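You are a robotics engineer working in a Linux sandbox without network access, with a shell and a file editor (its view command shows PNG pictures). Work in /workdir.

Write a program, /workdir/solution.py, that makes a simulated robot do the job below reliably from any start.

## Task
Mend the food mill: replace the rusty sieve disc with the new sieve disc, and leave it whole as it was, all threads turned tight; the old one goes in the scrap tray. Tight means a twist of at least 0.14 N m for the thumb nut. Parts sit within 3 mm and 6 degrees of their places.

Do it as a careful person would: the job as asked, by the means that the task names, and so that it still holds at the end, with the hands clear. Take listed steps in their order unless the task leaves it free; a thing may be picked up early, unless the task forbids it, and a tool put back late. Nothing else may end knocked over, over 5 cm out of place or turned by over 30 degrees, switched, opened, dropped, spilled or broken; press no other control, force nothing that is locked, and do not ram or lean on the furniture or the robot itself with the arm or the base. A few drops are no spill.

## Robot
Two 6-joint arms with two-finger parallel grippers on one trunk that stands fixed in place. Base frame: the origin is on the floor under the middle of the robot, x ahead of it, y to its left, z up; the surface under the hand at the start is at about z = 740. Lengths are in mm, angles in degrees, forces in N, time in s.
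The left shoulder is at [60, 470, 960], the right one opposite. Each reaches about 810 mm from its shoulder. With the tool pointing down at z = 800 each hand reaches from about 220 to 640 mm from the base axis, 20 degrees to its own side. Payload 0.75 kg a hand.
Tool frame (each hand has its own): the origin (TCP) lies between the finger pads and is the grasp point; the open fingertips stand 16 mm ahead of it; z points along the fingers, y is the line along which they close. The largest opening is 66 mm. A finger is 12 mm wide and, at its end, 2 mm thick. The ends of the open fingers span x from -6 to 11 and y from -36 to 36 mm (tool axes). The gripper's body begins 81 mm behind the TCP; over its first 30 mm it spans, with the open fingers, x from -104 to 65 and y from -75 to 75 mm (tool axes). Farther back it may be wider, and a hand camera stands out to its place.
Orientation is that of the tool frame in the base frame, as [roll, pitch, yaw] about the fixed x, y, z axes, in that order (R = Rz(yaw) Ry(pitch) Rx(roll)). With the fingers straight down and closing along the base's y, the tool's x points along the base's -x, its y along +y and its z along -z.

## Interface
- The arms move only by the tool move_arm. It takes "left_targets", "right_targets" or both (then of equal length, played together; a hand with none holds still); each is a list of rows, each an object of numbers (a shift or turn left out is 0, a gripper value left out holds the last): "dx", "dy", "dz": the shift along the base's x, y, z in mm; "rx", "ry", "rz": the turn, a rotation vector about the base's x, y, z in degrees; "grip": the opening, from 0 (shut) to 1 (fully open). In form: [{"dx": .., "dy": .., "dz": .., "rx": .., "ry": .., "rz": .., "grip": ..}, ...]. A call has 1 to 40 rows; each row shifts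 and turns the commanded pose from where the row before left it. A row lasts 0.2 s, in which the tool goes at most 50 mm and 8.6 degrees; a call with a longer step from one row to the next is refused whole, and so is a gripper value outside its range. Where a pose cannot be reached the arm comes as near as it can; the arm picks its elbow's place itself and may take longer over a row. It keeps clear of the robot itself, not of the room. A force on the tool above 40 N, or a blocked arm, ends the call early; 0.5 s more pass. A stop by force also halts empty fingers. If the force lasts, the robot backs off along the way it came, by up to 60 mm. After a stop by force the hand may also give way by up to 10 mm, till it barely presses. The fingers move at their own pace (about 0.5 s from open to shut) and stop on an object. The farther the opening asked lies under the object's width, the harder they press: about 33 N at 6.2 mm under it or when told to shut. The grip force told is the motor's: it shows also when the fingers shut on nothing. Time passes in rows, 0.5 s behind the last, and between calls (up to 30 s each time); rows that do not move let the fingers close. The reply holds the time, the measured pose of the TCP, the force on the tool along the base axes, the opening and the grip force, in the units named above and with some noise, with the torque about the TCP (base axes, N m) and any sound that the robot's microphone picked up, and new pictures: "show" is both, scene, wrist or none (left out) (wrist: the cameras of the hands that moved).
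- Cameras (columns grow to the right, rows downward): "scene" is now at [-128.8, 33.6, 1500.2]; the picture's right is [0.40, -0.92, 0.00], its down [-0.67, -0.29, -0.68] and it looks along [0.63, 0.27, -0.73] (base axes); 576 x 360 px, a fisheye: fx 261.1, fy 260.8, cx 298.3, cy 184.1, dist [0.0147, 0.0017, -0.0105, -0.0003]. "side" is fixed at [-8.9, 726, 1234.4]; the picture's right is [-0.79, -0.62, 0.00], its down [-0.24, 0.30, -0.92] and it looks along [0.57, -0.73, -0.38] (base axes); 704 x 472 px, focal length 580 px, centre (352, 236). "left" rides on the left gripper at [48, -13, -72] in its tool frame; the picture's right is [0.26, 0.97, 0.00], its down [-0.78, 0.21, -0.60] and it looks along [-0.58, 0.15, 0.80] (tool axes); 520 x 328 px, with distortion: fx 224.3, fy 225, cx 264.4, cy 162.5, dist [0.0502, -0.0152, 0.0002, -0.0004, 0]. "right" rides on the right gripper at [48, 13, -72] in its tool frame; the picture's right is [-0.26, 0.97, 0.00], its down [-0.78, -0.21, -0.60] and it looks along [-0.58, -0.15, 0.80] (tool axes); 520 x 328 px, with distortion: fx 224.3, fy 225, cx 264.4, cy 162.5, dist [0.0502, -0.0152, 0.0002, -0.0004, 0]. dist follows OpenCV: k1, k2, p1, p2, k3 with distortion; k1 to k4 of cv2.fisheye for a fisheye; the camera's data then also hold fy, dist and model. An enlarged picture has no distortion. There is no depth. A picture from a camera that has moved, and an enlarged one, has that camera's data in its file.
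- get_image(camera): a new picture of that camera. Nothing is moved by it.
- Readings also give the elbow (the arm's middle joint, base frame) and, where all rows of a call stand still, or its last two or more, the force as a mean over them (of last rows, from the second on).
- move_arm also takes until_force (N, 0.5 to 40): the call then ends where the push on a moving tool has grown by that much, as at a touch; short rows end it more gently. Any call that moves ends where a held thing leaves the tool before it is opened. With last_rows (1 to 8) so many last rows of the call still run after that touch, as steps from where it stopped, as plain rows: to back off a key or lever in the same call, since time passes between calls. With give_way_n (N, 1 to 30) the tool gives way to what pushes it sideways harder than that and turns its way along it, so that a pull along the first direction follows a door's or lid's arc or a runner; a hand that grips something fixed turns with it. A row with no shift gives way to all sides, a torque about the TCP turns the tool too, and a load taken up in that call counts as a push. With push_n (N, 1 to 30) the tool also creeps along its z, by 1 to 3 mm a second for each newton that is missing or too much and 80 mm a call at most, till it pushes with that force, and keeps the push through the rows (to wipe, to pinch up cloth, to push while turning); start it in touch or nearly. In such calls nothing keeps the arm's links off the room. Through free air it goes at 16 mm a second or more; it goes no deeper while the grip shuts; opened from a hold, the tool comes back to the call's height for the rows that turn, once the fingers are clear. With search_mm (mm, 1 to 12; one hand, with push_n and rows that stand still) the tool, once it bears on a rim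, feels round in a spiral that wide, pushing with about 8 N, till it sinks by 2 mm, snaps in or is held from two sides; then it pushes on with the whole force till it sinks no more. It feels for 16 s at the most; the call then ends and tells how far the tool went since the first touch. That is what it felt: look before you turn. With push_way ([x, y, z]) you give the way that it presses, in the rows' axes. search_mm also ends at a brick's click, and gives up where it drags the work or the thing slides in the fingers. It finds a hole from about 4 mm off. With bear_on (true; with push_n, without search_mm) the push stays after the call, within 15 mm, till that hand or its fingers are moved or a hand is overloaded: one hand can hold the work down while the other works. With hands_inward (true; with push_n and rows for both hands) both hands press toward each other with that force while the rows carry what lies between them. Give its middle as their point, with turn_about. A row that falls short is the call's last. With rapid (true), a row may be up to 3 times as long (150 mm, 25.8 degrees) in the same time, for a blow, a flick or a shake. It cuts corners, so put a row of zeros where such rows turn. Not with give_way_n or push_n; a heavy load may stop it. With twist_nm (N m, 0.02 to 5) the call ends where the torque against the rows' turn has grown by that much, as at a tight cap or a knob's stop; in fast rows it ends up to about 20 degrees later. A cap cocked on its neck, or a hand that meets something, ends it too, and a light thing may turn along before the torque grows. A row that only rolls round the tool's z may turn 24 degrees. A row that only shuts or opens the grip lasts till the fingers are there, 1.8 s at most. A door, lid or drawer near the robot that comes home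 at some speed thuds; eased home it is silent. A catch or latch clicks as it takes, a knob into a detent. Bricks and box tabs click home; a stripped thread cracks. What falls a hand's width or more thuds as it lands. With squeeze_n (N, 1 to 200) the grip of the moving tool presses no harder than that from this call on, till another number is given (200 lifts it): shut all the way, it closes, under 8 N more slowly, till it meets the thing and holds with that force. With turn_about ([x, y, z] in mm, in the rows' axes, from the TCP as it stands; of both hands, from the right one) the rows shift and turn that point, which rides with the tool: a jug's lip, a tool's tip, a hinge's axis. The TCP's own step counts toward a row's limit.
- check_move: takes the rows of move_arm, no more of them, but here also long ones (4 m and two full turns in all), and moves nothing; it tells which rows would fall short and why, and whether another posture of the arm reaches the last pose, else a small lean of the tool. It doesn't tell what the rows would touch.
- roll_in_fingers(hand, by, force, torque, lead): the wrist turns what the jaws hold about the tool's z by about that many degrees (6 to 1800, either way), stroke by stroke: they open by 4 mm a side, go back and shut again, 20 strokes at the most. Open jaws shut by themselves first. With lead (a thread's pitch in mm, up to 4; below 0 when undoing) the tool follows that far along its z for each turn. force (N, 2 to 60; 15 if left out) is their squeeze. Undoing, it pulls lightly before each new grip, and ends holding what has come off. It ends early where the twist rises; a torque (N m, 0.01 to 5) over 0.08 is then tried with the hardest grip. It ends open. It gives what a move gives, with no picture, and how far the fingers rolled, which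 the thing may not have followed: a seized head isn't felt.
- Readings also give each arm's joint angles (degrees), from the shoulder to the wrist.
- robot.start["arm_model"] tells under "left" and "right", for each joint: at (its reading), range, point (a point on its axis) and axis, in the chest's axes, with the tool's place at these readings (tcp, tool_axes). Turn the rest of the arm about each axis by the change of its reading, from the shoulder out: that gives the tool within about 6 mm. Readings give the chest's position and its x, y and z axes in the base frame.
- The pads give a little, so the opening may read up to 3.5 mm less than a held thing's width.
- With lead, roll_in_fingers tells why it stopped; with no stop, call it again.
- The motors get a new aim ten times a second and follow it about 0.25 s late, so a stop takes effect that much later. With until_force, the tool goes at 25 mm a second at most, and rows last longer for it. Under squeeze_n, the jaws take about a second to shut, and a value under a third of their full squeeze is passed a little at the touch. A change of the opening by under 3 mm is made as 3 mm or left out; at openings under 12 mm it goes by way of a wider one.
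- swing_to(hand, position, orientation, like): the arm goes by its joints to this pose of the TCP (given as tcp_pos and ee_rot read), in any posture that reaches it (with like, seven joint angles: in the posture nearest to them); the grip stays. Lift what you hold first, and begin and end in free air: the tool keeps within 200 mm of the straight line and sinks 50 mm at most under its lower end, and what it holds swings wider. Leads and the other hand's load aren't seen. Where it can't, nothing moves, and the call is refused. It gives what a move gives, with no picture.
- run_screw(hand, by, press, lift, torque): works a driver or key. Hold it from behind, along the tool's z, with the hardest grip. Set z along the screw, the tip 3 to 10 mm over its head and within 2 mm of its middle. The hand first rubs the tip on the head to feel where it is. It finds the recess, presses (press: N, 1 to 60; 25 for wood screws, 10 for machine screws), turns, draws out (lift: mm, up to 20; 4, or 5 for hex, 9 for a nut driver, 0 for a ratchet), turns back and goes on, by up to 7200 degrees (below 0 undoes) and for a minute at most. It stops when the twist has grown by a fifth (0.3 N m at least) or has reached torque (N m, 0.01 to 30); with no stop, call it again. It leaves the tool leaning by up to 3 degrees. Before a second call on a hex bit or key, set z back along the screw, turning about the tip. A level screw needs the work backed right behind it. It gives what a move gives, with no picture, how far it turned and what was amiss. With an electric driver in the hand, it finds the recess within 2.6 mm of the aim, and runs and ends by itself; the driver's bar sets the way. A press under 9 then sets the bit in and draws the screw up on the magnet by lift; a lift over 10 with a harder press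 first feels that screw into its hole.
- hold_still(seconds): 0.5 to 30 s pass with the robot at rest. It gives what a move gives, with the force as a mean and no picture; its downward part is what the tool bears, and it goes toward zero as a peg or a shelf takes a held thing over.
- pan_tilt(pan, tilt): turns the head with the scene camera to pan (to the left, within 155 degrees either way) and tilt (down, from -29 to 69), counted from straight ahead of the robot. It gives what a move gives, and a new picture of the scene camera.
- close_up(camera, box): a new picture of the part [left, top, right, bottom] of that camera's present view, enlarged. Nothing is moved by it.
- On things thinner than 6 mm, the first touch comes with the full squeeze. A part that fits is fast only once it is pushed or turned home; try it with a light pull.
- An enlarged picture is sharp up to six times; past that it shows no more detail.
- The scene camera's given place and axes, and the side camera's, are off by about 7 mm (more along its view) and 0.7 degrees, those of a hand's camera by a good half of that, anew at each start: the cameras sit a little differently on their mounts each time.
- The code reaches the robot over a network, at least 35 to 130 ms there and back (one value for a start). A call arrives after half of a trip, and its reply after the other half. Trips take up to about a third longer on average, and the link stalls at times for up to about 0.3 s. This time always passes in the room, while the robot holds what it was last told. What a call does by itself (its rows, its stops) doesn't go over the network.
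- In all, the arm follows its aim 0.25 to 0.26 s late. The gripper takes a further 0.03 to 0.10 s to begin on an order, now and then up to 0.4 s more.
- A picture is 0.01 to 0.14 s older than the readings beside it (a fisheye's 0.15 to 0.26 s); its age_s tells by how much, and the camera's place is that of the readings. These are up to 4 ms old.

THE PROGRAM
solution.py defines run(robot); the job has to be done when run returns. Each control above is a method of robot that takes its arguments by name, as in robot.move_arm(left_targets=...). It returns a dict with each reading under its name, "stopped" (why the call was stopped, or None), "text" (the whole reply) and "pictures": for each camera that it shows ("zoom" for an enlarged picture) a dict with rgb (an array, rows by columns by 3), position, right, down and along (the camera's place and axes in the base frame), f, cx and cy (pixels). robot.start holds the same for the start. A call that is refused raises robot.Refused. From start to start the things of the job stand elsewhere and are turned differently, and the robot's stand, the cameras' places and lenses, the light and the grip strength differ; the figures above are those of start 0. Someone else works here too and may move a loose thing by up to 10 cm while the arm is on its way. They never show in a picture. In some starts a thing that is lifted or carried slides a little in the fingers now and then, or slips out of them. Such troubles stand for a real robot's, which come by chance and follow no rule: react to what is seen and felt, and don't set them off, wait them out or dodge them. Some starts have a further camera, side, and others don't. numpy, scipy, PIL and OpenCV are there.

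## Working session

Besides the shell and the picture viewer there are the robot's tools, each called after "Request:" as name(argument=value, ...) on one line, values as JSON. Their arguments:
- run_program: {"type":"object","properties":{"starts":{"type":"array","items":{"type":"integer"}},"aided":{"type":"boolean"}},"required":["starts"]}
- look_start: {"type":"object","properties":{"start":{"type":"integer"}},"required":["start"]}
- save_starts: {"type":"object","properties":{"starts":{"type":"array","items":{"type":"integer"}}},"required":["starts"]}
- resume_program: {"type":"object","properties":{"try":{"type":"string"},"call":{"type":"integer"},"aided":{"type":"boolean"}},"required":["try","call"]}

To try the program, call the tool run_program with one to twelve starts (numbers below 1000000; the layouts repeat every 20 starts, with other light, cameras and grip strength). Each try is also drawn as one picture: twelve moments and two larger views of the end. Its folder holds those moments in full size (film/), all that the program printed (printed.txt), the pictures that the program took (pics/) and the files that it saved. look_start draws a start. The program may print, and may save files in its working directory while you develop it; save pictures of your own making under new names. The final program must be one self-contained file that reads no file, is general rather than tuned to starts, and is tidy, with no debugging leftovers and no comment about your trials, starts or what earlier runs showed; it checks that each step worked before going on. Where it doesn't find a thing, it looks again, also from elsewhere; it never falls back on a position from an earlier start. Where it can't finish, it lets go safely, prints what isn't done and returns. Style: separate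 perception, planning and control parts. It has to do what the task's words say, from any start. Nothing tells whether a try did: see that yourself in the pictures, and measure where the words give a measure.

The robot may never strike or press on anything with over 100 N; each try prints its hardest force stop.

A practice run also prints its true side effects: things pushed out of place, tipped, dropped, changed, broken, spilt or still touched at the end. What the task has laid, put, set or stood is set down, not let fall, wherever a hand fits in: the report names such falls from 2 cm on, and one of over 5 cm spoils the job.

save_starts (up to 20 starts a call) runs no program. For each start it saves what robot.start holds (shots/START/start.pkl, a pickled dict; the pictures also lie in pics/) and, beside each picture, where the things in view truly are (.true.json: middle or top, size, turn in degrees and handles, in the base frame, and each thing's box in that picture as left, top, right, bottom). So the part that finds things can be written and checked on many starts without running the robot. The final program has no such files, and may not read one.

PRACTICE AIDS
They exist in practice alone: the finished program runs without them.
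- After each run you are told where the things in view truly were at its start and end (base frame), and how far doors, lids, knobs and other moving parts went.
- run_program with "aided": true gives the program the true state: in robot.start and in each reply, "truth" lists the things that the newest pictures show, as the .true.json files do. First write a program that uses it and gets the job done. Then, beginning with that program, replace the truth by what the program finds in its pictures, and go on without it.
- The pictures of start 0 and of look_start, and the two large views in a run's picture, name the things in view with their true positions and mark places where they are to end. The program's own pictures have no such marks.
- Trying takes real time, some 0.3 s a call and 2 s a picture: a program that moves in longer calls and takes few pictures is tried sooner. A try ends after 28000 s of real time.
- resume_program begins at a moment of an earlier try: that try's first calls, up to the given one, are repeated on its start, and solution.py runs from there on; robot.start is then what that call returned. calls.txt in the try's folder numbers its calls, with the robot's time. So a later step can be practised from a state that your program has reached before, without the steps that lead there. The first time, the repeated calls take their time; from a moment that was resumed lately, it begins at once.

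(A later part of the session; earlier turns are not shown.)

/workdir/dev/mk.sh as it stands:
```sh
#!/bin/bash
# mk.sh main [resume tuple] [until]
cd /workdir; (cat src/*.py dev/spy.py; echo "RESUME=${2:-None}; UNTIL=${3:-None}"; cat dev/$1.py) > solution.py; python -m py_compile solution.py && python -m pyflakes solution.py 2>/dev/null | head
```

Request:
run_program(starts=[60,61,64,65,67,70,71,89], aided=true)

```text
start 60: the program ran to its end; ended at 1477 s after 795 calls; force stops 0; side effects: none; picture: runs/047_start60/film.png
truly, at the start (base frame, mm): food mill bowl middle [439.0, -46.0, 821.0], turned -48.0 degrees; sieve disc middle [534.0, -342.0, 753.0], turned 177.0 degrees; mill paddle middle [475.0, -92.0, 821.0], turned -48.0 degrees; mill bridge middle [467.0, -84.0, 843.0], turned -48.0 degrees; mill crank middle [468.0, -112.0, 883.0], turned -88.0 degrees; thumb nut middle [467.0, -84.0, 894.0], turned -48.0 degrees; rusty sieve disc middle [467.0, -84.0, 786.0], turned -48.0 degrees; scrap tray top [525.0, 295.0, 744.0], turned -90.0 degrees; scrap tray middle [525.0, 295.0, 752.0], turned -90.0 degrees
truly, at the end (base frame, mm): food mill bowl middle [440.0, -50.0, 821.0], turned -52.0 degrees; sieve disc middle [466.0, -89.0, 786.0], turned -169.0 degrees; mill paddle middle [473.0, -98.0, 821.0], turned -53.0 degrees; mill bridge middle [466.0, -89.0, 843.0], turned -52.0 degrees; mill crank middle [466.0, -118.0, 883.0], turned -90.0 degrees; thumb nut middle [466.0, -89.0, 894.0], turned 141.0 degrees; rusty sieve disc middle [527.0, 294.0, 757.0], turned 18.0 degrees; scrap tray top [525.0, 295.0, 744.0], turned -90.0 degrees; scrap tray middle [525.0, 295.0, 752.0], turned -90.0 degrees
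DONE {}

start 61: the program ran to its end; ended at 1322 s after 746 calls; force stops 0; side effects: none; picture: runs/047_start61/film.png
truly, at the start (base frame, mm): food mill bowl middle [381.0, 5.0, 821.0], turned -121.0 degrees; sieve disc middle [454.0, -294.0, 753.0], turned -134.0 degrees; mill paddle middle [347.0, -43.0, 821.0], turned -121.0 degrees; mill bridge middle [353.0, -33.0, 843.0], turned -121.0 degrees; mill crank middle [327.0, -42.0, 883.0], turned -161.0 degrees; thumb nut middle [353.0, -33.0, 894.0], turned -121.0 degrees; rusty sieve disc middle [353.0, -33.0, 786.0], turned -121.0 degrees; scrap tray top [475.0, 295.0, 744.0], turned -90.0 degrees; scrap tray middle [475.0, 295.0, 752.0], turned -90.0 degrees; leaflet middle [735.0, -155.0, 873.0], turned -83.0 degrees
truly, at the end (base frame, mm): food mill bowl middle [380.0, 5.0, 821.0], turned -122.0 degrees; sieve disc middle [353.0, -31.0, 786.0], turned -61.0 degrees; mill paddle middle [346.0, -42.0, 821.0], turned -122.0 degrees; mill bridge middle [352.0, -32.0, 843.0], turned -122.0 degrees; mill crank middle [325.0, -41.0, 883.0], turned -162.0 degrees; thumb nut middle [352.0, -32.0, 894.0], turned 99.0 degrees; rusty sieve disc middle [476.0, 294.0, 757.0], turned -133.0 degrees; scrap tray top [475.0, 295.0, 744.0], turned -90.0 degrees; scrap tray middle [475.0, 295.0, 752.0], turned -90.0 degrees
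DONE {}

start 64: the program ran to its end; ended at 1398 s after 788 calls; force stops 0; side effects: none; picture: runs/047_start64/film.png
truly, at the start (base frame, mm): food mill bowl middle [365.0, 0.0, 821.0], turned -65.0 degrees; sieve disc middle [476.0, -279.0, 753.0], turned -96.0 degrees; mill paddle middle [386.0, -54.0, 821.0], turned -65.0 degrees; mill bridge middle [381.0, -43.0, 843.0], turned -65.0 degrees; mill crank middle [374.0, -71.0, 883.0], turned -105.0 degrees; thumb nut middle [381.0, -43.0, 894.0], turned -65.0 degrees; rusty sieve disc middle [381.0, -43.0, 786.0], turned -65.0 degrees; scrap tray top [425.0, 295.0, 744.0], turned -90.0 degrees; scrap tray middle [425.0, 295.0, 752.0], turned -90.0 degrees; leaflet middle [645.0, 79.0, 873.0], turned -91.0 degrees
truly, at the end (base frame, mm): food mill bowl middle [366.0, -3.0, 821.0], turned -67.0 degrees; sieve disc middle [381.0, -47.0, 786.0], turned -153.0 degrees; mill paddle middle [386.0, -58.0, 821.0], turned -68.0 degrees; mill bridge middle [382.0, -48.0, 843.0], turned -67.0 degrees; mill crank middle [374.0, -75.0, 883.0], turned -105.0 degrees; thumb nut middle [381.0, -47.0, 894.0], turned 151.0 degrees; rusty sieve disc middle [426.0, 294.0, 757.0], turned 62.0 degrees; scrap tray top [425.0, 295.0, 744.0], turned -90.0 degrees; scrap tray middle [425.0, 295.0, 752.0], turned -90.0 degrees
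DONE {'new disc': 1}

start 65: the program ran to its end; ended at 1551 s after 882 calls; force stops 0; side effects: none; picture: runs/047_start65/film.png
truly, at the start (base frame, mm): food mill bowl middle [439.0, -57.0, 821.0], turned -83.0 degrees; sieve disc middle [463.0, -291.0, 753.0], turned 3.0 degrees; mill paddle middle [442.0, -115.0, 821.0], turned -83.0 degrees; mill bridge middle [440.0, -104.0, 843.0], turned -83.0 degrees; mill crank middle [425.0, -128.0, 883.0], turned -123.0 degrees; thumb nut middle [440.0, -104.0, 894.0], turned -83.0 degrees; rusty sieve disc middle [440.0, -104.0, 786.0], turned -83.0 degrees; scrap tray top [575.0, 245.0, 744.0], turned -90.0 degrees
truly, at the end (base frame, mm): food mill bowl middle [440.0, -57.0, 821.0], turned -84.0 degrees; sieve disc middle [442.0, -103.0, 786.0], turned -91.0 degrees; mill paddle middle [442.0, -114.0, 821.0], turned -85.0 degrees; mill bridge middle [441.0, -102.0, 843.0], turned -84.0 degrees; mill crank middle [426.0, -127.0, 883.0], turned -124.0 degrees; thumb nut middle [441.0, -103.0, 894.0], turned -50.0 degrees; rusty sieve disc middle [577.0, 244.0, 757.0], turned 89.0 degrees; scrap tray top [575.0, 245.0, 744.0], turned -90.0 degrees; scrap tray middle [575.0, 245.0, 752.0], turned -90.0 degrees
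DONE {}

start 67: the program ran to its end; ended at 1557 s after 861 calls; force stops 0; side effects: none; picture: runs/047_start67/film.png
truly, at the start (base frame, mm): food mill bowl middle [381.0, -92.0, 821.0], turned -103.0 degrees; sieve disc middle [393.0, -417.0, 753.0], turned -165.0 degrees; mill paddle middle [365.0, -148.0, 821.0], turned -103.0 degrees; mill bridge middle [367.0, -136.0, 843.0], turned -103.0 degrees; mill crank middle [345.0, -154.0, 883.0], turned -142.0 degrees; thumb nut middle [367.0, -136.0, 894.0], turned -103.0 degrees; rusty sieve disc middle [367.0, -136.0, 786.0], turned -103.0 degrees; scrap tray top [425.0, 195.0, 744.0], turned -90.0 degrees; scrap tray middle [425.0, 195.0, 752.0], turned -90.0 degrees; leaflet middle [690.0, -67.0, 873.0], turned -90.0 degrees
truly, at the end (base frame, mm): food mill bowl middle [381.0, -92.0, 821.0], turned -103.0 degrees; sieve disc middle [368.0, -136.0, 786.0], turned -155.0 degrees; mill paddle middle [365.0, -148.0, 821.0], turned -103.0 degrees; mill bridge middle [367.0, -137.0, 843.0], turned -103.0 degrees; mill crank middle [345.0, -155.0, 883.0], turned -141.0 degrees; thumb nut middle [367.0, -137.0, 894.0], turned 80.0 degrees; rusty sieve disc middle [427.0, 193.0, 757.0], turned 67.0 degrees; scrap tray top [425.0, 194.0, 744.0], turned -90.0 degrees; scrap tray middle [425.0, 194.0, 752.0], turned -90.0 degrees
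DONE {'rusty disc': 1}

start 70: the program ran to its end; ended at 1507 s after 860 calls; force stops 0; side effects: none; picture: runs/047_start70/film.png
truly, at the start (base frame, mm): food mill bowl middle [419.0, -95.0, 821.0], turned -130.0 degrees; sieve disc middle [506.0, -428.0, 753.0], turned -37.0 degrees; mill paddle middle [379.0, -137.0, 821.0], turned -130.0 degrees; mill bridge middle [386.0, -128.0, 843.0], turned -130.0 degrees; mill crank middle [358.0, -133.0, 883.0], turned -169.0 degrees; thumb nut middle [386.0, -128.0, 894.0], turned -130.0 degrees; rusty sieve disc middle [386.0, -128.0, 786.0], turned -130.0 degrees; scrap tray top [525.0, 195.0, 744.0], turned -90.0 degrees; scrap tray middle [525.0, 195.0, 752.0], turned -90.0 degrees
truly, at the end (base frame, mm): food mill bowl middle [415.0, -96.0, 821.0], turned -130.0 degrees; sieve disc middle [382.0, -128.0, 786.0], turned -24.0 degrees; mill paddle middle [375.0, -137.0, 821.0], turned -131.0 degrees; mill bridge middle [382.0, -129.0, 843.0], turned -130.0 degrees; mill crank middle [354.0, -134.0, 883.0], turned -170.0 degrees; thumb nut middle [382.0, -129.0, 894.0], turned 43.0 degrees; rusty sieve disc middle [527.0, 192.0, 757.0], turned -136.0 degrees; scrap tray top [525.0, 195.0, 744.0], turned -90.0 degrees; scrap tray middle [525.0, 195.0, 752.0], turned -90.0 degrees
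DONE {'rusty disc': 1}

start 71: the program ran to its end; ended at 1409 s after 756 calls; force stops 0; side effects: none; picture: runs/047_start71/film.png
truly, at the start (base frame, mm): food mill bowl middle [352.0, -77.0, 821.0], turned -41.0 degrees; sieve disc middle [502.0, -418.0, 753.0], turned 37.0 degrees; mill paddle middle [394.0, -118.0, 821.0], turned -41.0 degrees; mill bridge middle [385.0, -110.0, 843.0], turned -41.0 degrees; mill crank middle [389.0, -138.0, 883.0], turned -81.0 degrees; thumb nut middle [385.0, -110.0, 894.0], turned -41.0 degrees; rusty sieve disc middle [385.0, -110.0, 786.0], turned -41.0 degrees; scrap tray top [525.0, 195.0, 744.0], turned -90.0 degrees; scrap tray middle [525.0, 195.0, 752.0], turned -90.0 degrees
truly, at the end (base frame, mm): food mill bowl middle [355.0, -79.0, 821.0], turned -42.0 degrees; sieve disc middle [387.0, -113.0, 786.0], turned 107.0 degrees; mill paddle middle [396.0, -121.0, 821.0], turned -44.0 degrees; mill bridge middle [387.0, -113.0, 843.0], turned -42.0 degrees; mill crank middle [391.0, -141.0, 883.0], turned -83.0 degrees; thumb nut middle [387.0, -113.0, 894.0], turned 1.0 degrees; rusty sieve disc middle [527.0, 194.0, 757.0], turned 33.0 degrees; scrap tray top [525.0, 195.0, 744.0], turned -90.0 degrees; scrap tray middle [525.0, 195.0, 752.0], turned -90.0 degrees
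DONE {'bridge': 1}

start 89: the program ran to its end; ended at 1807 s after 963 calls; force stops 0; side effects: none; picture: runs/047_start89/film.png
truly, at the start (base frame, mm): food mill bowl middle [413.0, 56.0, 821.0], turned -91.0 degrees; sieve disc middle [423.0, -216.0, 753.0], turned 178.0 degrees; mill paddle middle [408.0, -2.0, 821.0], turned -91.0 degrees; mill bridge middle [408.0, 9.0, 843.0], turned -91.0 degrees; mill crank middle [390.0, -12.0, 883.0], turned -131.0 degrees; thumb nut middle [408.0, 9.0, 894.0], turned -91.0 degrees; rusty sieve disc middle [408.0, 9.0, 786.0], turned -91.0 degrees; scrap tray top [425.0, 295.0, 744.0], turned -90.0 degrees; scrap tray middle [425.0, 295.0, 752.0], turned -90.0 degrees; leaflet middle [664.0, 68.0, 873.0], turned -85.0 degrees
truly, at the end (base frame, mm): food mill bowl middle [393.0, 45.0, 821.0], turned -93.0 degrees; sieve disc middle [388.0, -1.0, 786.0], turned -86.0 degrees; mill paddle middle [387.0, -13.0, 821.0], turned -93.0 degrees; mill bridge middle [387.0, -1.0, 843.0], turned -93.0 degrees; mill crank middle [367.0, -21.0, 883.0], turned -137.0 degrees; thumb nut middle [387.0, -2.0, 894.0], turned 178.0 degrees; rusty sieve disc middle [431.0, 294.0, 757.0], turned 151.0 degrees; scrap tray top [425.0, 295.0, 744.0], turned -90.0 degrees; scrap tray middle [425.0, 295.0, 752.0], turned -90.0 degrees
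DONE {'new disc': 1}
```

```bash
cd /workdir/dev; python sm.py 047; grep SEATS ../runs/047_start89/log.txt | tail -3 | cut -c1-250;  awk '$1>=900' ../runs/047_start89/log.txt | grep -v "turn_to\|grip(\|settle" | cut -c1-200 | tail -32
```

```text
047_start60 picks {'thu': 2, 'cra': 2, 'bri': 2, 'pad': 2, 'rus': 2, 'new': 1} aligns {'new': 4, 'pad': 3, 'bri': 3, 'cra': 3, 'thu': 2} nopost 0 tilt 0 
    [] 
    weak [] slid [] unsettled ['571', '636']
047_start61 picks {'thu': 2, 'cra': 2, 'bri': 2, 'pad': 2, 'rus': 1, 'new': 1} aligns {'new': 3, 'pad': 3, 'bri': 3, 'cra': 3, 'thu': 4} nopost 0 tilt 0 
    [] 
    weak [] slid [] unsettled []
047_start64 picks {'thu': 2, 'cra': 2, 'bri': 2, 'pad': 2, 'rus': 1, 'new': 2} aligns {'new': 3, 'pad': 3, 'bri': 3, 'cra': 3, 'thu': 2} nopost 0 tilt 0 
    ['307:locate:Lost:new disc', '689:torque'] 
    weak [] slid [] unsettled ['615']
047_start65 picks {'thu': 2, 'cra': 2, 'bri': 2, 'pad': 3, 'rus': 2, 'new': 1} aligns {'new': 3, 'pad': 6, 'bri': 3, 'cra': 5, 'thu': 2} nopost 0 tilt 0 
    [] 
    weak ['369:food m:0.39'] slid [] unsettled []
047_start67 picks {'thu': 2, 'cra': 2, 'bri': 2, 'pad': 2, 'rus': 3, 'new': 1} aligns {'new': 3, 'pad': 3, 'bri': 3, 'cra': 3, 'thu': 2} nopost 0 tilt 0 
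    ['321:left', '321:lift:Dropped:rusty disc'] 
    weak [] slid [] unsettled []
047_start70 picks {'thu': 2, 'cra': 2, 'bri': 2, 'pad': 2, 'rus': 3, 'new': 1} aligns {'new': 3, 'pad': 3, 'bri': 3, 'cra': 4, 'thu': 5} nopost 0 tilt 0 
    ['330:left', '330:put_down:Dropped:rusty disc'] 
    weak ['470:food m:0.41'] slid [] unsettled ['664']
047_start71 picks {'thu': 2, 'cra': 2, 'bri': 3, 'pad': 2, 'rus': 1, 'new': 1} aligns {'new': 3, 'pad': 3, 'bri': 3, 'cra': 3, 'thu': 2} nopost 0 tilt 0 
    ['450:locate:Lost:bridge'] 
    weak ['447:bridge:0.34'] slid ['301:rusty ', '447:bridge'] unsettled []
047_start89 picks {'thu': 2, 'cra': 2, 'bri': 2, 'pad': 2, 'rus': 1, 'new': 2} aligns {'new': 3, 'pad': 3, 'bri': 3, 'cra': 3, 'thu': 2} nopost 0 tilt 0 
    ['465:left', '465:lift:Dropped:new disc', '887:torque'] 
    weak [] slid [] unsettled ['148', '827']
 802  SEATS {'new disc': [1.3, -2.2, 1.0, 0.0], 'paddle': [1.6, 0.0, 1.0, 0.1], 'bridge': [1.7, -0.3, 0.7, -0.5], 'crank': [0.1, -0.5, 2.5, -1.3], 'thumb nut': [0.5, 4.9, 0.6, 0.0]}
 958  SEATS {'new disc': [1.3, -2.2, 1.0, 0.0], 'paddle': [1.6, 0.0, 1.0, 0.1], 'bridge': [1.7, -0.3, 0.7, -0.5], 'crank': [0.1, -0.5, 2.5, -1.3], 'thumb nut': [0.2, -0.3, 0.0, 0.0]}
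 962  SEATS {'new disc': [1.3, -2.2, 1.0, 0.0], 'paddle': [1.6, 0.0, 1.0, 0.1], 'bridge': [1.5, -0.3, 1.1, -0.4], 'crank': [0.6, 0.2, 2.9, -2.4], 'thumb nut': [0.3, -0.3, 0.7, 0.0]}
 901      press(right, 12.00) -> None F[ 0.3  2.1 18.9]
 901      creep(-100)
 928      = creep False 
 932        refit(food mill, [V146], arr) -> True s0.79 d[ 0.25 -0.14  0.    0.    0.   -0.3 ] <388.1 -8.2 740.0 y-93.5 l0.0>
 932        refit(thumb nut, [V146], arr) -> True s0.59 d[ 0.18 -0.   -0.81  0.    0.    0.  ] <388.3 -8.2 886.5 y156.5 l0.0>
 932      measure() -> 0.50  T: bowl [393, 44, 821] y-93.0 t0; crank [366, -22, 883] y-136.0 t3; nut [387, -2, 894] y-83.0 t0
 939      press(right, 12.00) -> None F[-6.1 -8.  13.6]
 939      creep(-100)
 954      = creep True 
 957        refit(food mill, [V147], arr) -> True s0.68 d[0.55 0.2  0.   0.   0.   0.02] <388.7 -8.0 740.0 y-93.5 l0.0>
 957        refit(thumb nut, [V147], arr) -> True s0.59 d[-0.19 -0.07 -0.84  0.    0.    0.  ] <388.5 -8.1 885.7 y156.5 l0.0>
 957      measure() -> -0.34  T: bowl [393, 45, 821] y-93.0 t0; crank [367, -21, 883] y-137.0 t3; nut [387, -2, 894] y178.0 t0
 958  CHECKPOINT next: check the mill 977s 258MB
 958  SEATS {'new disc': [1.3, -2.2, 1.0, 0.0], 'paddle': [1.6, 0.0, 1.0, 0.1], 'bridge': [1.7, -0.3, 0.7, -0.5], 'crank': [0.1, -0.5, 2.5, -1.3], 'thumb nut': [0.2, -0.3, 0.0, 0.0]}
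 958  check()
 958    inspect(food mill, [40,55,70])
 962        sightings(food mill, [V148,V149], [<0.0 0.0 0.0 y0.0 l0.0>], [353.69 -42.98 705.  ], [423.69  27.02 775.  ]) -> [[<388.1 -8.3 740.0 y-93.5 l0.0>,0.70],[<388.3 -8.1 740.0 y-93.5 l0.0>,0.64]
 962      identify(food mill, [V148,V149]) -> [<388.2 -8.2 740.0 y-93.5 l0.0>,0.66] 
 962    = inspect [V148,V149] 
 962    fit_on_spindle(crank, [V148,V149]) -> [<388.5 -8.0 865.2 y-137.7 l2.6>,0.67] 
 962    refit(bridge, [V148,V149], arr) -> True s0.57 d[-0.61 -0.19  0.   -0.29 -0.36  0.11] <387.9 -6.8 831.7 y-93.8 l1.1>
 962    refit(crank, [V148,V149], arr) -> True s0.68 d[ 0.17  0.08  0.    0.3  -0.08 -0.03] <388.7 -7.9 865.2 y-137.8 l2.9>
 962    refit(thumb nut, [V148,V149], arr) -> True s0.66 d[-0.12 -0.06  0.    0.06 -0.67  0.12] <387.9 -8.3 885.7 y156.5 l0.7>
 962  CHECKPOINT next: end 984s 258MB
 962  SEATS {'new disc': [1.3, -2.2, 1.0, 0.0], 'paddle': [1.6, 0.0, 1.0, 0.1], 'bridge': [1.5, -0.3, 1.1, -0.4], 'crank': [0.6, 0.2, 2.9, -2.4], 'thumb nut': [0.3, -0.3, 0.7, 0.0]}
 963  END 986s
```

Request:
run_program(starts=[72,73,74,75,76,77,78,79], aided=true)

```text
start 72: the program ran to its end; ended at 1452 s after 797 calls; force stops 0; side effects: none; picture: runs/048_start72/film.png
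truly, at the start (base frame, mm): food mill bowl middle [342.0, -88.0, 821.0], turned -76.0 degrees; sieve disc middle [408.0, -370.0, 753.0], turned 19.0 degrees; mill paddle middle [352.0, -145.0, 821.0], turned -76.0 degrees; mill bridge middle [349.0, -134.0, 843.0], turned -76.0 degrees; mill crank middle [337.0, -159.0, 883.0], turned -116.0 degrees; thumb nut middle [349.0, -134.0, 894.0], turned -76.0 degrees; rusty sieve disc middle [349.0, -134.0, 786.0], turned -76.0 degrees; scrap tray top [425.0, 195.0, 744.0], turned -90.0 degrees; scrap tray middle [425.0, 195.0, 752.0], turned -90.0 degrees; leaflet middle [659.0, -172.0, 873.0], turned -88.0 degrees
truly, at the end (base frame, mm): food mill bowl middle [344.0, -87.0, 821.0], turned -76.0 degrees; sieve disc middle [352.0, -132.0, 786.0], turned 45.0 degrees; mill paddle middle [355.0, -144.0, 821.0], turned -75.0 degrees; mill bridge middle [352.0, -133.0, 843.0], turned -76.0 degrees; mill crank middle [341.0, -159.0, 883.0], turned -114.0 degrees; thumb nut middle [352.0, -133.0, 894.0], turned 8.0 degrees; rusty sieve disc middle [427.0, 195.0, 757.0], turned 128.0 degrees; scrap tray top [425.0, 195.0, 744.0], turned -90.0 degrees; scrap tray middle [425.0, 195.0, 752.0], turned -90.0 degrees
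DONE {}

start 73: the program ran to its end; ended at 1360 s after 752 calls; force stops 0; side effects: none; picture: runs/048_start73/film.png
truly, at the start (base frame, mm): food mill bowl middle [421.0, -58.0, 821.0], turned -93.0 degrees; sieve disc middle [334.0, -361.0, 753.0], turned -35.0 degrees; mill paddle middle [414.0, -116.0, 821.0], turned -93.0 degrees; mill bridge middle [415.0, -105.0, 843.0], turned -93.0 degrees; mill crank middle [395.0, -126.0, 883.0], turned -133.0 degrees; thumb nut middle [415.0, -105.0, 894.0], turned -93.0 degrees; rusty sieve disc middle [415.0, -105.0, 786.0], turned -93.0 degrees; scrap tray top [425.0, 195.0, 744.0], turned -90.0 degrees; scrap tray middle [425.0, 195.0, 752.0], turned -90.0 degrees; leaflet middle [676.0, -83.0, 873.0], turned -88.0 degrees
truly, at the end (base frame, mm): food mill bowl middle [421.0, -61.0, 821.0], turned -95.0 degrees; sieve disc middle [414.0, -107.0, 786.0], turned -165.0 degrees; mill paddle middle [412.0, -119.0, 821.0], turned -94.0 degrees; mill bridge middle [413.0, -108.0, 843.0], turned -95.0 degrees; mill crank middle [394.0, -128.0, 883.0], turned -133.0 degrees; thumb nut middle [413.0, -107.0, 894.0], turned 49.0 degrees; rusty sieve disc middle [426.0, 194.0, 757.0], turned -56.0 degrees; scrap tray top [425.0, 195.0, 744.0], turned -90.0 degrees; scrap tray middle [425.0, 195.0, 752.0], turned -90.0 degrees
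DONE {}

start 74: the program ran to its end; ended at 1399 s after 767 calls; force stops 0; side effects: none; picture: runs/048_start74/film.png
truly, at the start (base frame, mm): food mill bowl middle [437.0, -36.0, 821.0], turned -104.0 degrees; sieve disc middle [412.0, -328.0, 753.0], turned -178.0 degrees; mill paddle middle [419.0, -91.0, 821.0], turned -104.0 degrees; mill bridge middle [422.0, -80.0, 843.0], turned -104.0 degrees; mill crank middle [399.0, -97.0, 883.0], turned -143.0 degrees; thumb nut middle [422.0, -80.0, 894.0], turned -104.0 degrees; rusty sieve disc middle [422.0, -80.0, 786.0], turned -104.0 degrees; scrap tray top [475.0, 245.0, 744.0], turned -90.0 degrees; scrap tray middle [475.0, 245.0, 752.0], turned -90.0 degrees
truly, at the end (base frame, mm): food mill bowl middle [438.0, -37.0, 821.0], turned -104.0 degrees; sieve disc middle [422.0, -80.0, 786.0], turned -63.0 degrees; mill paddle middle [420.0, -91.0, 821.0], turned -104.0 degrees; mill bridge middle [422.0, -79.0, 843.0], turned -104.0 degrees; mill crank middle [398.0, -97.0, 883.0], turned -146.0 degrees; thumb nut middle [422.0, -81.0, 894.0], turned 174.0 degrees; rusty sieve disc middle [478.0, 243.0, 757.0], turned -11.0 degrees; scrap tray top [475.0, 245.0, 744.0], turned -90.0 degrees; scrap tray middle [475.0, 245.0, 752.0], turned -90.0 degrees
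DONE {}

start 75: the program ran to its end; ended at 1358 s after 731 calls; force stops 0; side effects: none; picture: runs/048_start75/film.png
truly, at the start (base frame, mm): food mill bowl middle [364.0, -108.0, 821.0], turned -88.0 degrees; sieve disc middle [301.0, -399.0, 753.0], turned -35.0 degrees; mill paddle middle [363.0, -166.0, 821.0], turned -88.0 degrees; mill bridge middle [362.0, -154.0, 843.0], turned -88.0 degrees; mill crank middle [345.0, -177.0, 883.0], turned -127.0 degrees; thumb nut middle [362.0, -154.0, 894.0], turned -88.0 degrees; rusty sieve disc middle [362.0, -154.0, 786.0], turned -88.0 degrees; scrap tray top [475.0, 195.0, 744.0], turned -90.0 degrees; scrap tray middle [475.0, 195.0, 752.0], turned -90.0 degrees; leaflet middle [628.0, -137.0, 873.0], turned -94.0 degrees
truly, at the end (base frame, mm): food mill bowl middle [365.0, -108.0, 821.0], turned -88.0 degrees; sieve disc middle [363.0, -154.0, 786.0], turned 21.0 degrees; mill paddle middle [364.0, -166.0, 821.0], turned -84.0 degrees; mill bridge middle [363.0, -155.0, 843.0], turned -88.0 degrees; mill crank middle [345.0, -176.0, 883.0], turned -128.0 degrees; thumb nut middle [363.0, -154.0, 894.0], turned 147.0 degrees; rusty sieve disc middle [477.0, 192.0, 757.0], turned 41.0 degrees; scrap tray top [475.0, 195.0, 744.0], turned -90.0 degrees; scrap tray middle [475.0, 195.0, 752.0], turned -90.0 degrees
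DONE {}

start 76: the program ran to its end; ended at 1450 s after 778 calls; force stops 0; side effects: none; picture: runs/048_start76/film.png
truly, at the start (base frame, mm): food mill bowl middle [399.0, -139.0, 821.0], turned -80.0 degrees; sieve disc middle [348.0, -442.0, 753.0], turned 75.0 degrees; mill paddle middle [405.0, -197.0, 821.0], turned -80.0 degrees; mill bridge middle [403.0, -185.0, 843.0], turned -80.0 degrees; mill crank middle [389.0, -210.0, 883.0], turned -120.0 degrees; thumb nut middle [403.0, -185.0, 894.0], turned -80.0 degrees; rusty sieve disc middle [403.0, -185.0, 786.0], turned -80.0 degrees; scrap tray top [475.0, 195.0, 744.0], turned -90.0 degrees; scrap tray middle [475.0, 195.0, 752.0], turned -90.0 degrees
truly, at the end (base frame, mm): food mill bowl middle [400.0, -139.0, 821.0], turned -81.0 degrees; sieve disc middle [404.0, -185.0, 786.0], turned 116.0 degrees; mill paddle middle [406.0, -196.0, 821.0], turned -82.0 degrees; mill bridge middle [404.0, -185.0, 843.0], turned -81.0 degrees; mill crank middle [390.0, -210.0, 883.0], turned -119.0 degrees; thumb nut middle [404.0, -185.0, 894.0], turned 29.0 degrees; rusty sieve disc middle [477.0, 193.0, 757.0], turned 125.0 degrees; scrap tray top [475.0, 195.0, 744.0], turned -90.0 degrees; scrap tray middle [475.0, 195.0, 752.0], turned -90.0 degrees
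DONE {}

start 77: the program ran to its end; ended at 1520 s after 837 calls; force stops 0; side effects: none; picture: runs/048_start77/film.png
truly, at the start (base frame, mm): food mill bowl middle [348.0, -85.0, 821.0], turned -38.0 degrees; sieve disc middle [463.0, -353.0, 753.0], turned -99.0 degrees; mill paddle middle [391.0, -123.0, 821.0], turned -38.0 degrees; mill bridge middle [382.0, -116.0, 843.0], turned -38.0 degrees; mill crank middle [388.0, -144.0, 883.0], turned -77.0 degrees; thumb nut middle [382.0, -116.0, 894.0], turned -38.0 degrees; rusty sieve disc middle [382.0, -116.0, 786.0], turned -38.0 degrees; scrap tray top [475.0, 245.0, 744.0], turned -90.0 degrees; scrap tray middle [475.0, 245.0, 752.0], turned -90.0 degrees
truly, at the end (base frame, mm): food mill bowl middle [351.0, -91.0, 821.0], turned -44.0 degrees; sieve disc middle [383.0, -126.0, 786.0], turned -14.0 degrees; mill paddle middle [390.0, -135.0, 821.0], turned -45.0 degrees; mill bridge middle [383.0, -128.0, 843.0], turned -44.0 degrees; mill crank middle [385.0, -155.0, 883.0], turned -84.0 degrees; thumb nut middle [382.0, -126.0, 894.0], turned 88.0 degrees; rusty sieve disc middle [478.0, 244.0, 757.0], turned 49.0 degrees; scrap tray top [475.0, 245.0, 744.0], turned -90.0 degrees; scrap tray middle [475.0, 245.0, 752.0], turned -90.0 degrees
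DONE {}

start 78: the program ran to its end; ended at 1330 s after 733 calls; force stops 0; side effects: none; picture: runs/048_start78/film.png
truly, at the start (base frame, mm): food mill bowl middle [385.0, -88.0, 821.0], turned -116.0 degrees; sieve disc middle [408.0, -456.0, 753.0], turned 137.0 degrees; mill paddle middle [356.0, -139.0, 821.0], turned -116.0 degrees; mill bridge middle [361.0, -128.0, 843.0], turned -116.0 degrees; mill crank middle [335.0, -140.0, 883.0], turned -156.0 degrees; thumb nut middle [361.0, -128.0, 894.0], turned -116.0 degrees; rusty sieve disc middle [361.0, -128.0, 786.0], turned -116.0 degrees; scrap tray top [475.0, 195.0, 744.0], turned -90.0 degrees; scrap tray middle [475.0, 195.0, 752.0], turned -90.0 degrees
truly, at the end (base frame, mm): food mill bowl middle [385.0, -88.0, 821.0], turned -117.0 degrees; sieve disc middle [361.0, -127.0, 786.0], turned -120.0 degrees; mill paddle middle [355.0, -137.0, 821.0], turned -117.0 degrees; mill bridge middle [360.0, -126.0, 843.0], turned -117.0 degrees; mill crank middle [335.0, -140.0, 883.0], turned -154.0 degrees; thumb nut middle [360.0, -127.0, 894.0], turned 82.0 degrees; rusty sieve disc middle [476.0, 194.0, 757.0], turned 120.0 degrees; scrap tray top [475.0, 195.0, 744.0], turned -90.0 degrees; scrap tray middle [475.0, 195.0, 752.0], turned -90.0 degrees
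DONE {}

start 79: the program ran to its end; ended at 1310 s after 747 calls; force stops 0; side effects: none; picture: runs/048_start79/film.png
truly, at the start (base frame, mm): food mill bowl middle [438.0, -37.0, 821.0], turned -103.0 degrees; sieve disc middle [334.0, -311.0, 753.0], turned -125.0 degrees; mill paddle middle [421.0, -92.0, 821.0], turned -103.0 degrees; mill bridge middle [424.0, -81.0, 843.0], turned -103.0 degrees; mill crank middle [401.0, -98.0, 883.0], turned -143.0 degrees; thumb nut middle [424.0, -81.0, 894.0], turned -103.0 degrees; rusty sieve disc middle [424.0, -81.0, 786.0], turned -103.0 degrees; scrap tray top [475.0, 295.0, 744.0], turned -90.0 degrees; scrap tray middle [475.0, 295.0, 752.0], turned -90.0 degrees
truly, at the end (base frame, mm): food mill bowl middle [436.0, -40.0, 821.0], turned -105.0 degrees; sieve disc middle [421.0, -83.0, 786.0], turned -60.0 degrees; mill paddle middle [418.0, -95.0, 821.0], turned -105.0 degrees; mill bridge middle [420.0, -83.0, 843.0], turned -105.0 degrees; mill crank middle [397.0, -100.0, 883.0], turned -145.0 degrees; thumb nut middle [420.0, -84.0, 894.0], turned -139.0 degrees; rusty sieve disc middle [477.0, 293.0, 757.0], turned -11.0 degrees; scrap tray top [475.0, 295.0, 744.0], turned -90.0 degrees; scrap tray middle [475.0, 295.0, 752.0], turned -90.0 degrees
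DONE {}
```

```bash
cd /workdir/dev; python sm.py 048; cat m_inj.py; cp -r ../src ../src_bak_048
```

```text
048_start72 picks {'thu': 2, 'cra': 2, 'bri': 2, 'pad': 2, 'rus': 2, 'new': 1} aligns {'new': 3, 'pad': 3, 'bri': 3, 'cra': 3, 'thu': 3} nopost 0 tilt 0 
    [] 
    weak [] slid [] unsettled []
048_start73 picks {'thu': 2, 'cra': 2, 'bri': 2, 'pad': 2, 'rus': 2, 'new': 1} aligns {'new': 3, 'pad': 3, 'bri': 3, 'cra': 3, 'thu': 2} nopost 0 tilt 0 
    [] 
    weak [] slid ['429:paddle'] unsettled []
048_start74 picks {'thu': 2, 'cra': 2, 'bri': 2, 'pad': 2, 'rus': 1, 'new': 1} aligns {'new': 3, 'pad': 3, 'bri': 3, 'cra': 3, 'thu': 2} nopost 0 tilt 0 
    [] 
    weak [] slid [] unsettled []
048_start75 picks {'thu': 2, 'cra': 2, 'bri': 2, 'pad': 2, 'rus': 2, 'new': 1} aligns {'new': 3, 'pad': 3, 'bri': 3, 'cra': 3, 'thu': 3} nopost 0 tilt 0 
    [] 
    weak [] slid ['469:bridge'] unsettled []
048_start76 picks {'thu': 2, 'cra': 2, 'bri': 2, 'pad': 2, 'rus': 2, 'new': 1} aligns {'new': 3, 'pad': 3, 'bri': 3, 'cra': 3, 'thu': 2} nopost 0 tilt 0 
    [] 
    weak [] slid [] unsettled []
048_start77 picks {'thu': 2, 'cra': 2, 'bri': 2, 'pad': 2, 'rus': 2, 'new': 1} aligns {'new': 3, 'pad': 3, 'bri': 3, 'cra': 3, 'thu': 2} nopost 0 tilt 0 
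    [] 
    weak ['416:food m:0.38'] slid [] unsettled []
048_start78 picks {'thu': 2, 'cra': 2, 'bri': 2, 'pad': 2, 'rus': 2, 'new': 1} aligns {'new': 3, 'pad': 3, 'bri': 3, 'cra': 3, 'thu': 2} nopost 0 tilt 0 
    [] 
    weak [] slid [] unsettled []
048_start79 picks {'thu': 2, 'cra': 2, 'bri': 2, 'pad': 2, 'rus': 2, 'new': 1} aligns {'new': 3, 'pad': 3, 'bri': 3, 'cra': 3, 'thu': 2} nopost 0 tilt 0 
    [] 
    weak [] slid [] unsettled []
def run(robot):
    robot=Robot(robot); job=JOB[0]=restore(robot,*RESUME[:2]) if RESUME else Job(robot)
    rng=np.random.default_rng(int(abs(robot.start['left_tcp_pos'][0])*10)+SEED); left={p.name:1 for p in job.scene.parts if any(k in p.name for k in WHICH)}
    job.MOST_STEPS=150
    _travel=Team.travel; _go=Team.go
    def go(self,arm,path):
        part=arm.load
        if part and path and left.get(part.name) and (rng.random()<0.6 or job.scrapped or part is job.scene.old):
            left[part.name]=0
            k=int(len(path)*rng.random()**1.5)
            if k: arm.follow(path[:k])
            P('INJECT',part.name,brief(part.pose),'bowl',brief(job.scene.bowl.pose),k,len(path))
            arm.load=None; arm.grip(part.width+8); robot.hold_still(seconds=1.5); arm.grip(0)
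            raise Dropped(part)
        _go(self,arm,path)
    Team.go=go
    guarded(lambda: stepwise(job,UNTIL))
SEED=0; WHICH=('nut','crank','bridge','paddle','disc')
```

```bash
cd /workdir; bash dev/mk.sh m_inj
```

```text
(no output)
```

Request:
run_program(starts=[80,81,82,83,84,86,88], aided=true)

```text
start 80: the program ran to its end; ended at 894 s after 399 calls; force stops 0; side effects: fm sieve old was dropped, not set down; picture: runs/049_start80/film.png
truly, at the start (base frame, mm): food mill bowl middle [439.0, -46.0, 821.0], turned -48.0 degrees; sieve disc middle [534.0, -342.0, 753.0], turned 177.0 degrees; mill paddle middle [475.0, -92.0, 821.0], turned -48.0 degrees; mill bridge middle [467.0, -84.0, 843.0], turned -48.0 degrees; mill crank middle [468.0, -112.0, 883.0], turned -88.0 degrees; thumb nut middle [467.0, -84.0, 894.0], turned -48.0 degrees; rusty sieve disc middle [467.0, -84.0, 786.0], turned -48.0 degrees; scrap tray top [525.0, 295.0, 744.0], turned -90.0 degrees
truly, at the end (base frame, mm): food mill bowl middle [440.0, -47.0, 821.0], turned -49.0 degrees; sieve disc middle [534.0, -342.0, 753.0], turned 177.0 degrees; mill paddle middle [575.0, -517.0, 784.0], turned -115.0 degrees; mill bridge middle [323.0, -227.0, 751.0], turned -65.0 degrees; mill crank middle [434.0, -469.0, 759.0], turned 148.0 degrees; thumb nut middle [441.0, -261.0, 748.0], turned -138.0 degrees; rusty sieve disc middle [450.0, -77.0, 820.0], turned -162.0 degrees; scrap tray top [525.0, 295.0, 744.0], turned -90.0 degrees; scrap tray middle [525.0, 295.0, 752.0], turned -90.0 degrees
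FAILED the rusty disc has fallen so that it can't be taken ['find the rusty disc', 'take the rusty disc out of the bowl', 'put the rusty disc in the scrap tray', 'put on the new disc', 'put on the paddle', 'put on the bridge', 'put on the crank', 'put on the thumb nut', 'turn the thumb nut tight', 'check the mill']

start 81: the program ran to its end; ended at 873 s after 386 calls; force stops 0; side effects: none; picture: runs/049_start81/film.png
truly, at the start (base frame, mm): food mill bowl middle [381.0, 5.0, 821.0], turned -121.0 degrees; sieve disc middle [454.0, -294.0, 753.0], turned -134.0 degrees; mill paddle middle [347.0, -43.0, 821.0], turned -121.0 degrees; mill bridge middle [353.0, -33.0, 843.0], turned -121.0 degrees; mill crank middle [327.0, -42.0, 883.0], turned -161.0 degrees; thumb nut middle [353.0, -33.0, 894.0], turned -121.0 degrees; rusty sieve disc middle [353.0, -33.0, 786.0], turned -121.0 degrees; scrap tray top [475.0, 295.0, 744.0], turned -90.0 degrees; scrap tray middle [475.0, 295.0, 752.0], turned -90.0 degrees
truly, at the end (base frame, mm): food mill bowl middle [380.0, 5.0, 821.0], turned -122.0 degrees; sieve disc middle [454.0, -294.0, 753.0], turned -134.0 degrees; mill paddle middle [334.0, -257.0, 794.0], turned -151.0 degrees; mill bridge middle [479.0, -469.0, 751.0], turned 178.0 degrees; mill crank middle [270.0, -254.0, 759.0], turned 137.0 degrees; thumb nut middle [374.0, -187.0, 748.0], turned 61.0 degrees; rusty sieve disc middle [352.0, -33.0, 786.0], turned -107.0 degrees; scrap tray top [475.0, 295.0, 744.0], turned -90.0 degrees; scrap tray middle [475.0, 295.0, 752.0], turned -90.0 degrees
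FAILED the rusty disc is out of reach ['put the rusty disc in the scrap tray', 'put on the new disc', 'put on the paddle', 'put on the bridge', 'put on the crank', 'put on the thumb nut', 'turn the thumb nut tight', 'check the mill']

start 82: the program ran to its end; ended at 1488 s after 477 calls; force stops 0; side effects: none; picture: runs/049_start82/film.png
truly, at the start (base frame, mm): food mill bowl middle [430.0, -99.0, 821.0], turned -128.0 degrees; sieve disc middle [537.0, -382.0, 753.0], turned 34.0 degrees; mill paddle middle [391.0, -142.0, 821.0], turned -128.0 degrees; mill bridge middle [398.0, -133.0, 843.0], turned -128.0 degrees; mill crank middle [370.0, -139.0, 883.0], turned -168.0 degrees; thumb nut middle [398.0, -133.0, 894.0], turned -128.0 degrees; rusty sieve disc middle [398.0, -133.0, 786.0], turned -128.0 degrees; scrap tray top [525.0, 245.0, 744.0], turned -90.0 degrees
truly, at the end (base frame, mm): food mill bowl middle [428.0, -100.0, 821.0], turned -127.0 degrees; sieve disc middle [537.0, -382.0, 753.0], turned 34.0 degrees; mill paddle middle [375.0, -439.0, 784.0], turned 121.0 degrees; mill bridge middle [414.0, -228.0, 751.0], turned 162.0 degrees; mill crank middle [364.0, -314.0, 759.0], turned 146.0 degrees; thumb nut middle [400.0, -161.0, 791.0], turned -110.0 degrees; rusty sieve disc middle [397.0, -135.0, 786.0], turned -127.0 degrees; scrap tray top [525.0, 245.0, 744.0], turned -90.0 degrees; scrap tray middle [525.0, 245.0, 752.0], turned -90.0 degrees
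FAILED the thumb nut has fallen so that it can't be taken ['find the thumb nut', 'take the thumb nut out of the bowl', 'put the rusty disc in the scrap tray', 'put on the new disc', 'put on the paddle', 'put on the bridge', 'put on the crank', 'put on the thumb nut', 'turn the thumb nut tight', 'check the mill']

start 83: the program ran to its end; ended at 800 s after 347 calls; force stops 0; side effects: fm sieve old was dropped, not set down; picture: runs/049_start83/film.png
truly, at the start (base frame, mm): food mill bowl middle [392.0, -95.0, 821.0], turned -116.0 degrees; sieve disc middle [369.0, -344.0, 753.0], turned -85.0 degrees; mill paddle middle [363.0, -145.0, 821.0], turned -116.0 degrees; mill bridge middle [368.0, -135.0, 843.0], turned -116.0 degrees; mill crank middle [342.0, -147.0, 883.0], turned -156.0 degrees; thumb nut middle [368.0, -135.0, 894.0], turned -116.0 degrees; rusty sieve disc middle [368.0, -135.0, 786.0], turned -116.0 degrees; scrap tray top [525.0, 195.0, 744.0], turned -90.0 degrees; scrap tray middle [525.0, 195.0, 752.0], turned -90.0 degrees
truly, at the end (base frame, mm): food mill bowl middle [391.0, -96.0, 821.0], turned -116.0 degrees; sieve disc middle [369.0, -344.0, 753.0], turned -85.0 degrees; mill paddle middle [383.0, -356.0, 786.0], turned -152.0 degrees; mill bridge middle [527.0, -259.0, 751.0], turned 114.0 degrees; mill crank middle [464.0, -488.0, 759.0], turned 155.0 degrees; thumb nut middle [489.0, -379.0, 748.0], turned 82.0 degrees; rusty sieve disc middle [307.0, 101.0, 753.0], turned -145.0 degrees; scrap tray top [525.0, 195.0, 744.0], turned -90.0 degrees; scrap tray middle [525.0, 195.0, 752.0], turned -90.0 degrees
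FAILED the rusty disc has fallen so that it can't be set up ['put the rusty disc in the scrap tray', 'put on the new disc', 'put on the paddle', 'put on the bridge', 'put on the crank', 'put on the thumb nut', 'turn the thumb nut tight', 'check the mill']

start 84: the program ran to its end; ended at 2437 s after 731 calls; force stops 0; side effects: fm nut on the floor; picture: runs/049_start84/film.png
truly, at the start (base frame, mm): food mill bowl middle [365.0, 0.0, 821.0], turned -65.0 degrees; sieve disc middle [475.0, -279.0, 753.0], turned -96.0 degrees; mill paddle middle [386.0, -54.0, 821.0], turned -65.0 degrees; mill bridge middle [381.0, -43.0, 843.0], turned -65.0 degrees; mill crank middle [374.0, -71.0, 883.0], turned -105.0 degrees; thumb nut middle [381.0, -43.0, 894.0], turned -65.0 degrees; rusty sieve disc middle [381.0, -43.0, 786.0], turned -65.0 degrees; scrap tray top [425.0, 295.0, 744.0], turned -90.0 degrees; scrap tray middle [425.0, 295.0, 752.0], turned -90.0 degrees; leaflet middle [645.0, 78.0, 873.0], turned -91.0 degrees
truly, at the end (base frame, mm): food mill bowl middle [364.0, -3.0, 821.0], turned -66.0 degrees; sieve disc middle [475.0, -279.0, 753.0], turned -96.0 degrees; mill paddle middle [341.0, -330.0, 784.0], turned 29.0 degrees; mill bridge middle [488.0, -456.0, 751.0], turned 179.0 degrees; mill crank middle [304.0, -208.0, 780.0], turned 112.0 degrees; thumb nut middle [-139.0, -1731.0, 15.0], turned 80.0 degrees; rusty sieve disc middle [380.0, -47.0, 786.0], turned -66.0 degrees; scrap tray top [425.0, 295.0, 744.0], turned -90.0 degrees; scrap tray middle [425.0, 295.0, 752.0], turned -90.0 degrees
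FAILED the thumb nut is nowhere to be seen ['find the thumb nut', 'put the rusty disc in the scrap tray', 'put on the new disc', 'put on the paddle', 'put on the bridge', 'put on the crank', 'put on the thumb nut', 'turn the thumb nut tight', 'check the mill']

start 86: the program ran to its end; ended at 950 s after 375 calls; force stops 0; side effects: fm sieve old was dropped, not set down; picture: runs/049_start86/film.png
truly, at the start (base frame, mm): food mill bowl middle [354.0, -102.0, 821.0], turned -61.0 degrees; sieve disc middle [320.0, -451.0, 753.0], turned -137.0 degrees; mill paddle middle [379.0, -155.0, 821.0], turned -61.0 degrees; mill bridge middle [373.0, -145.0, 843.0], turned -61.0 degrees; mill crank middle [368.0, -173.0, 883.0], turned -101.0 degrees; thumb nut middle [373.0, -145.0, 894.0], turned -61.0 degrees; rusty sieve disc middle [373.0, -145.0, 786.0], turned -61.0 degrees; scrap tray top [425.0, 195.0, 744.0], turned -90.0 degrees; scrap tray middle [425.0, 195.0, 752.0], turned -90.0 degrees
truly, at the end (base frame, mm): food mill bowl middle [354.0, -103.0, 821.0], turned -61.0 degrees; sieve disc middle [320.0, -451.0, 753.0], turned -137.0 degrees; mill paddle middle [456.0, -565.0, 784.0], turned -135.0 degrees; mill bridge middle [442.0, -313.0, 802.0], turned -86.0 degrees; mill crank middle [458.0, -425.0, 759.0], turned 156.0 degrees; thumb nut middle [490.0, -362.0, 748.0], turned 169.0 degrees; rusty sieve disc middle [373.0, -146.0, 786.0], turned -62.0 degrees; scrap tray top [425.0, 195.0, 744.0], turned -90.0 degrees; scrap tray middle [425.0, 195.0, 752.0], turned -90.0 degrees
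FAILED the rusty disc is out of reach ['put the rusty disc in the scrap tray', 'put on the new disc', 'put on the paddle', 'put on the bridge', 'put on the crank', 'put on the thumb nut', 'turn the thumb nut tight', 'check the mill']

start 88: the program ran to its end; ended at 896 s after 389 calls; force stops 0; side effects: fm sieve old was dropped, not set down; picture: runs/049_start88/film.png
truly, at the start (base frame, mm): food mill bowl middle [366.0, -112.0, 821.0], turned -82.0 degrees; sieve disc middle [295.0, -369.0, 753.0], turned -27.0 degrees; mill paddle middle [370.0, -170.0, 821.0], turned -82.0 degrees; mill bridge middle [368.0, -159.0, 843.0], turned -82.0 degrees; mill crank middle [353.0, -183.0, 883.0], turned -122.0 degrees; thumb nut middle [368.0, -159.0, 894.0], turned -82.0 degrees; rusty sieve disc middle [368.0, -159.0, 786.0], turned -82.0 degrees; scrap tray top [475.0, 195.0, 744.0], turned -90.0 degrees; scrap tray middle [475.0, 195.0, 752.0], turned -90.0 degrees
truly, at the end (base frame, mm): food mill bowl middle [366.0, -113.0, 821.0], turned -82.0 degrees; sieve disc middle [295.0, -369.0, 753.0], turned -27.0 degrees; mill paddle middle [349.0, -527.0, 784.0], turned -118.0 degrees; mill bridge middle [519.0, -291.0, 751.0], turned -119.0 degrees; mill crank middle [482.0, -479.0, 752.0], turned -135.0 degrees; thumb nut middle [419.0, -350.0, 748.0], turned 92.0 degrees; rusty sieve disc middle [369.0, -160.0, 786.0], turned -86.0 degrees; scrap tray top [475.0, 195.0, 744.0], turned -90.0 degrees; scrap tray middle [475.0, 195.0, 752.0], turned -90.0 degrees
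FAILED the rusty disc is out of reach ['put the rusty disc in the scrap tray', 'put on the new disc', 'put on the paddle', 'put on the bridge', 'put on the crank', 'put on the thumb nut', 'turn the thumb nut tight', 'check the mill']
```

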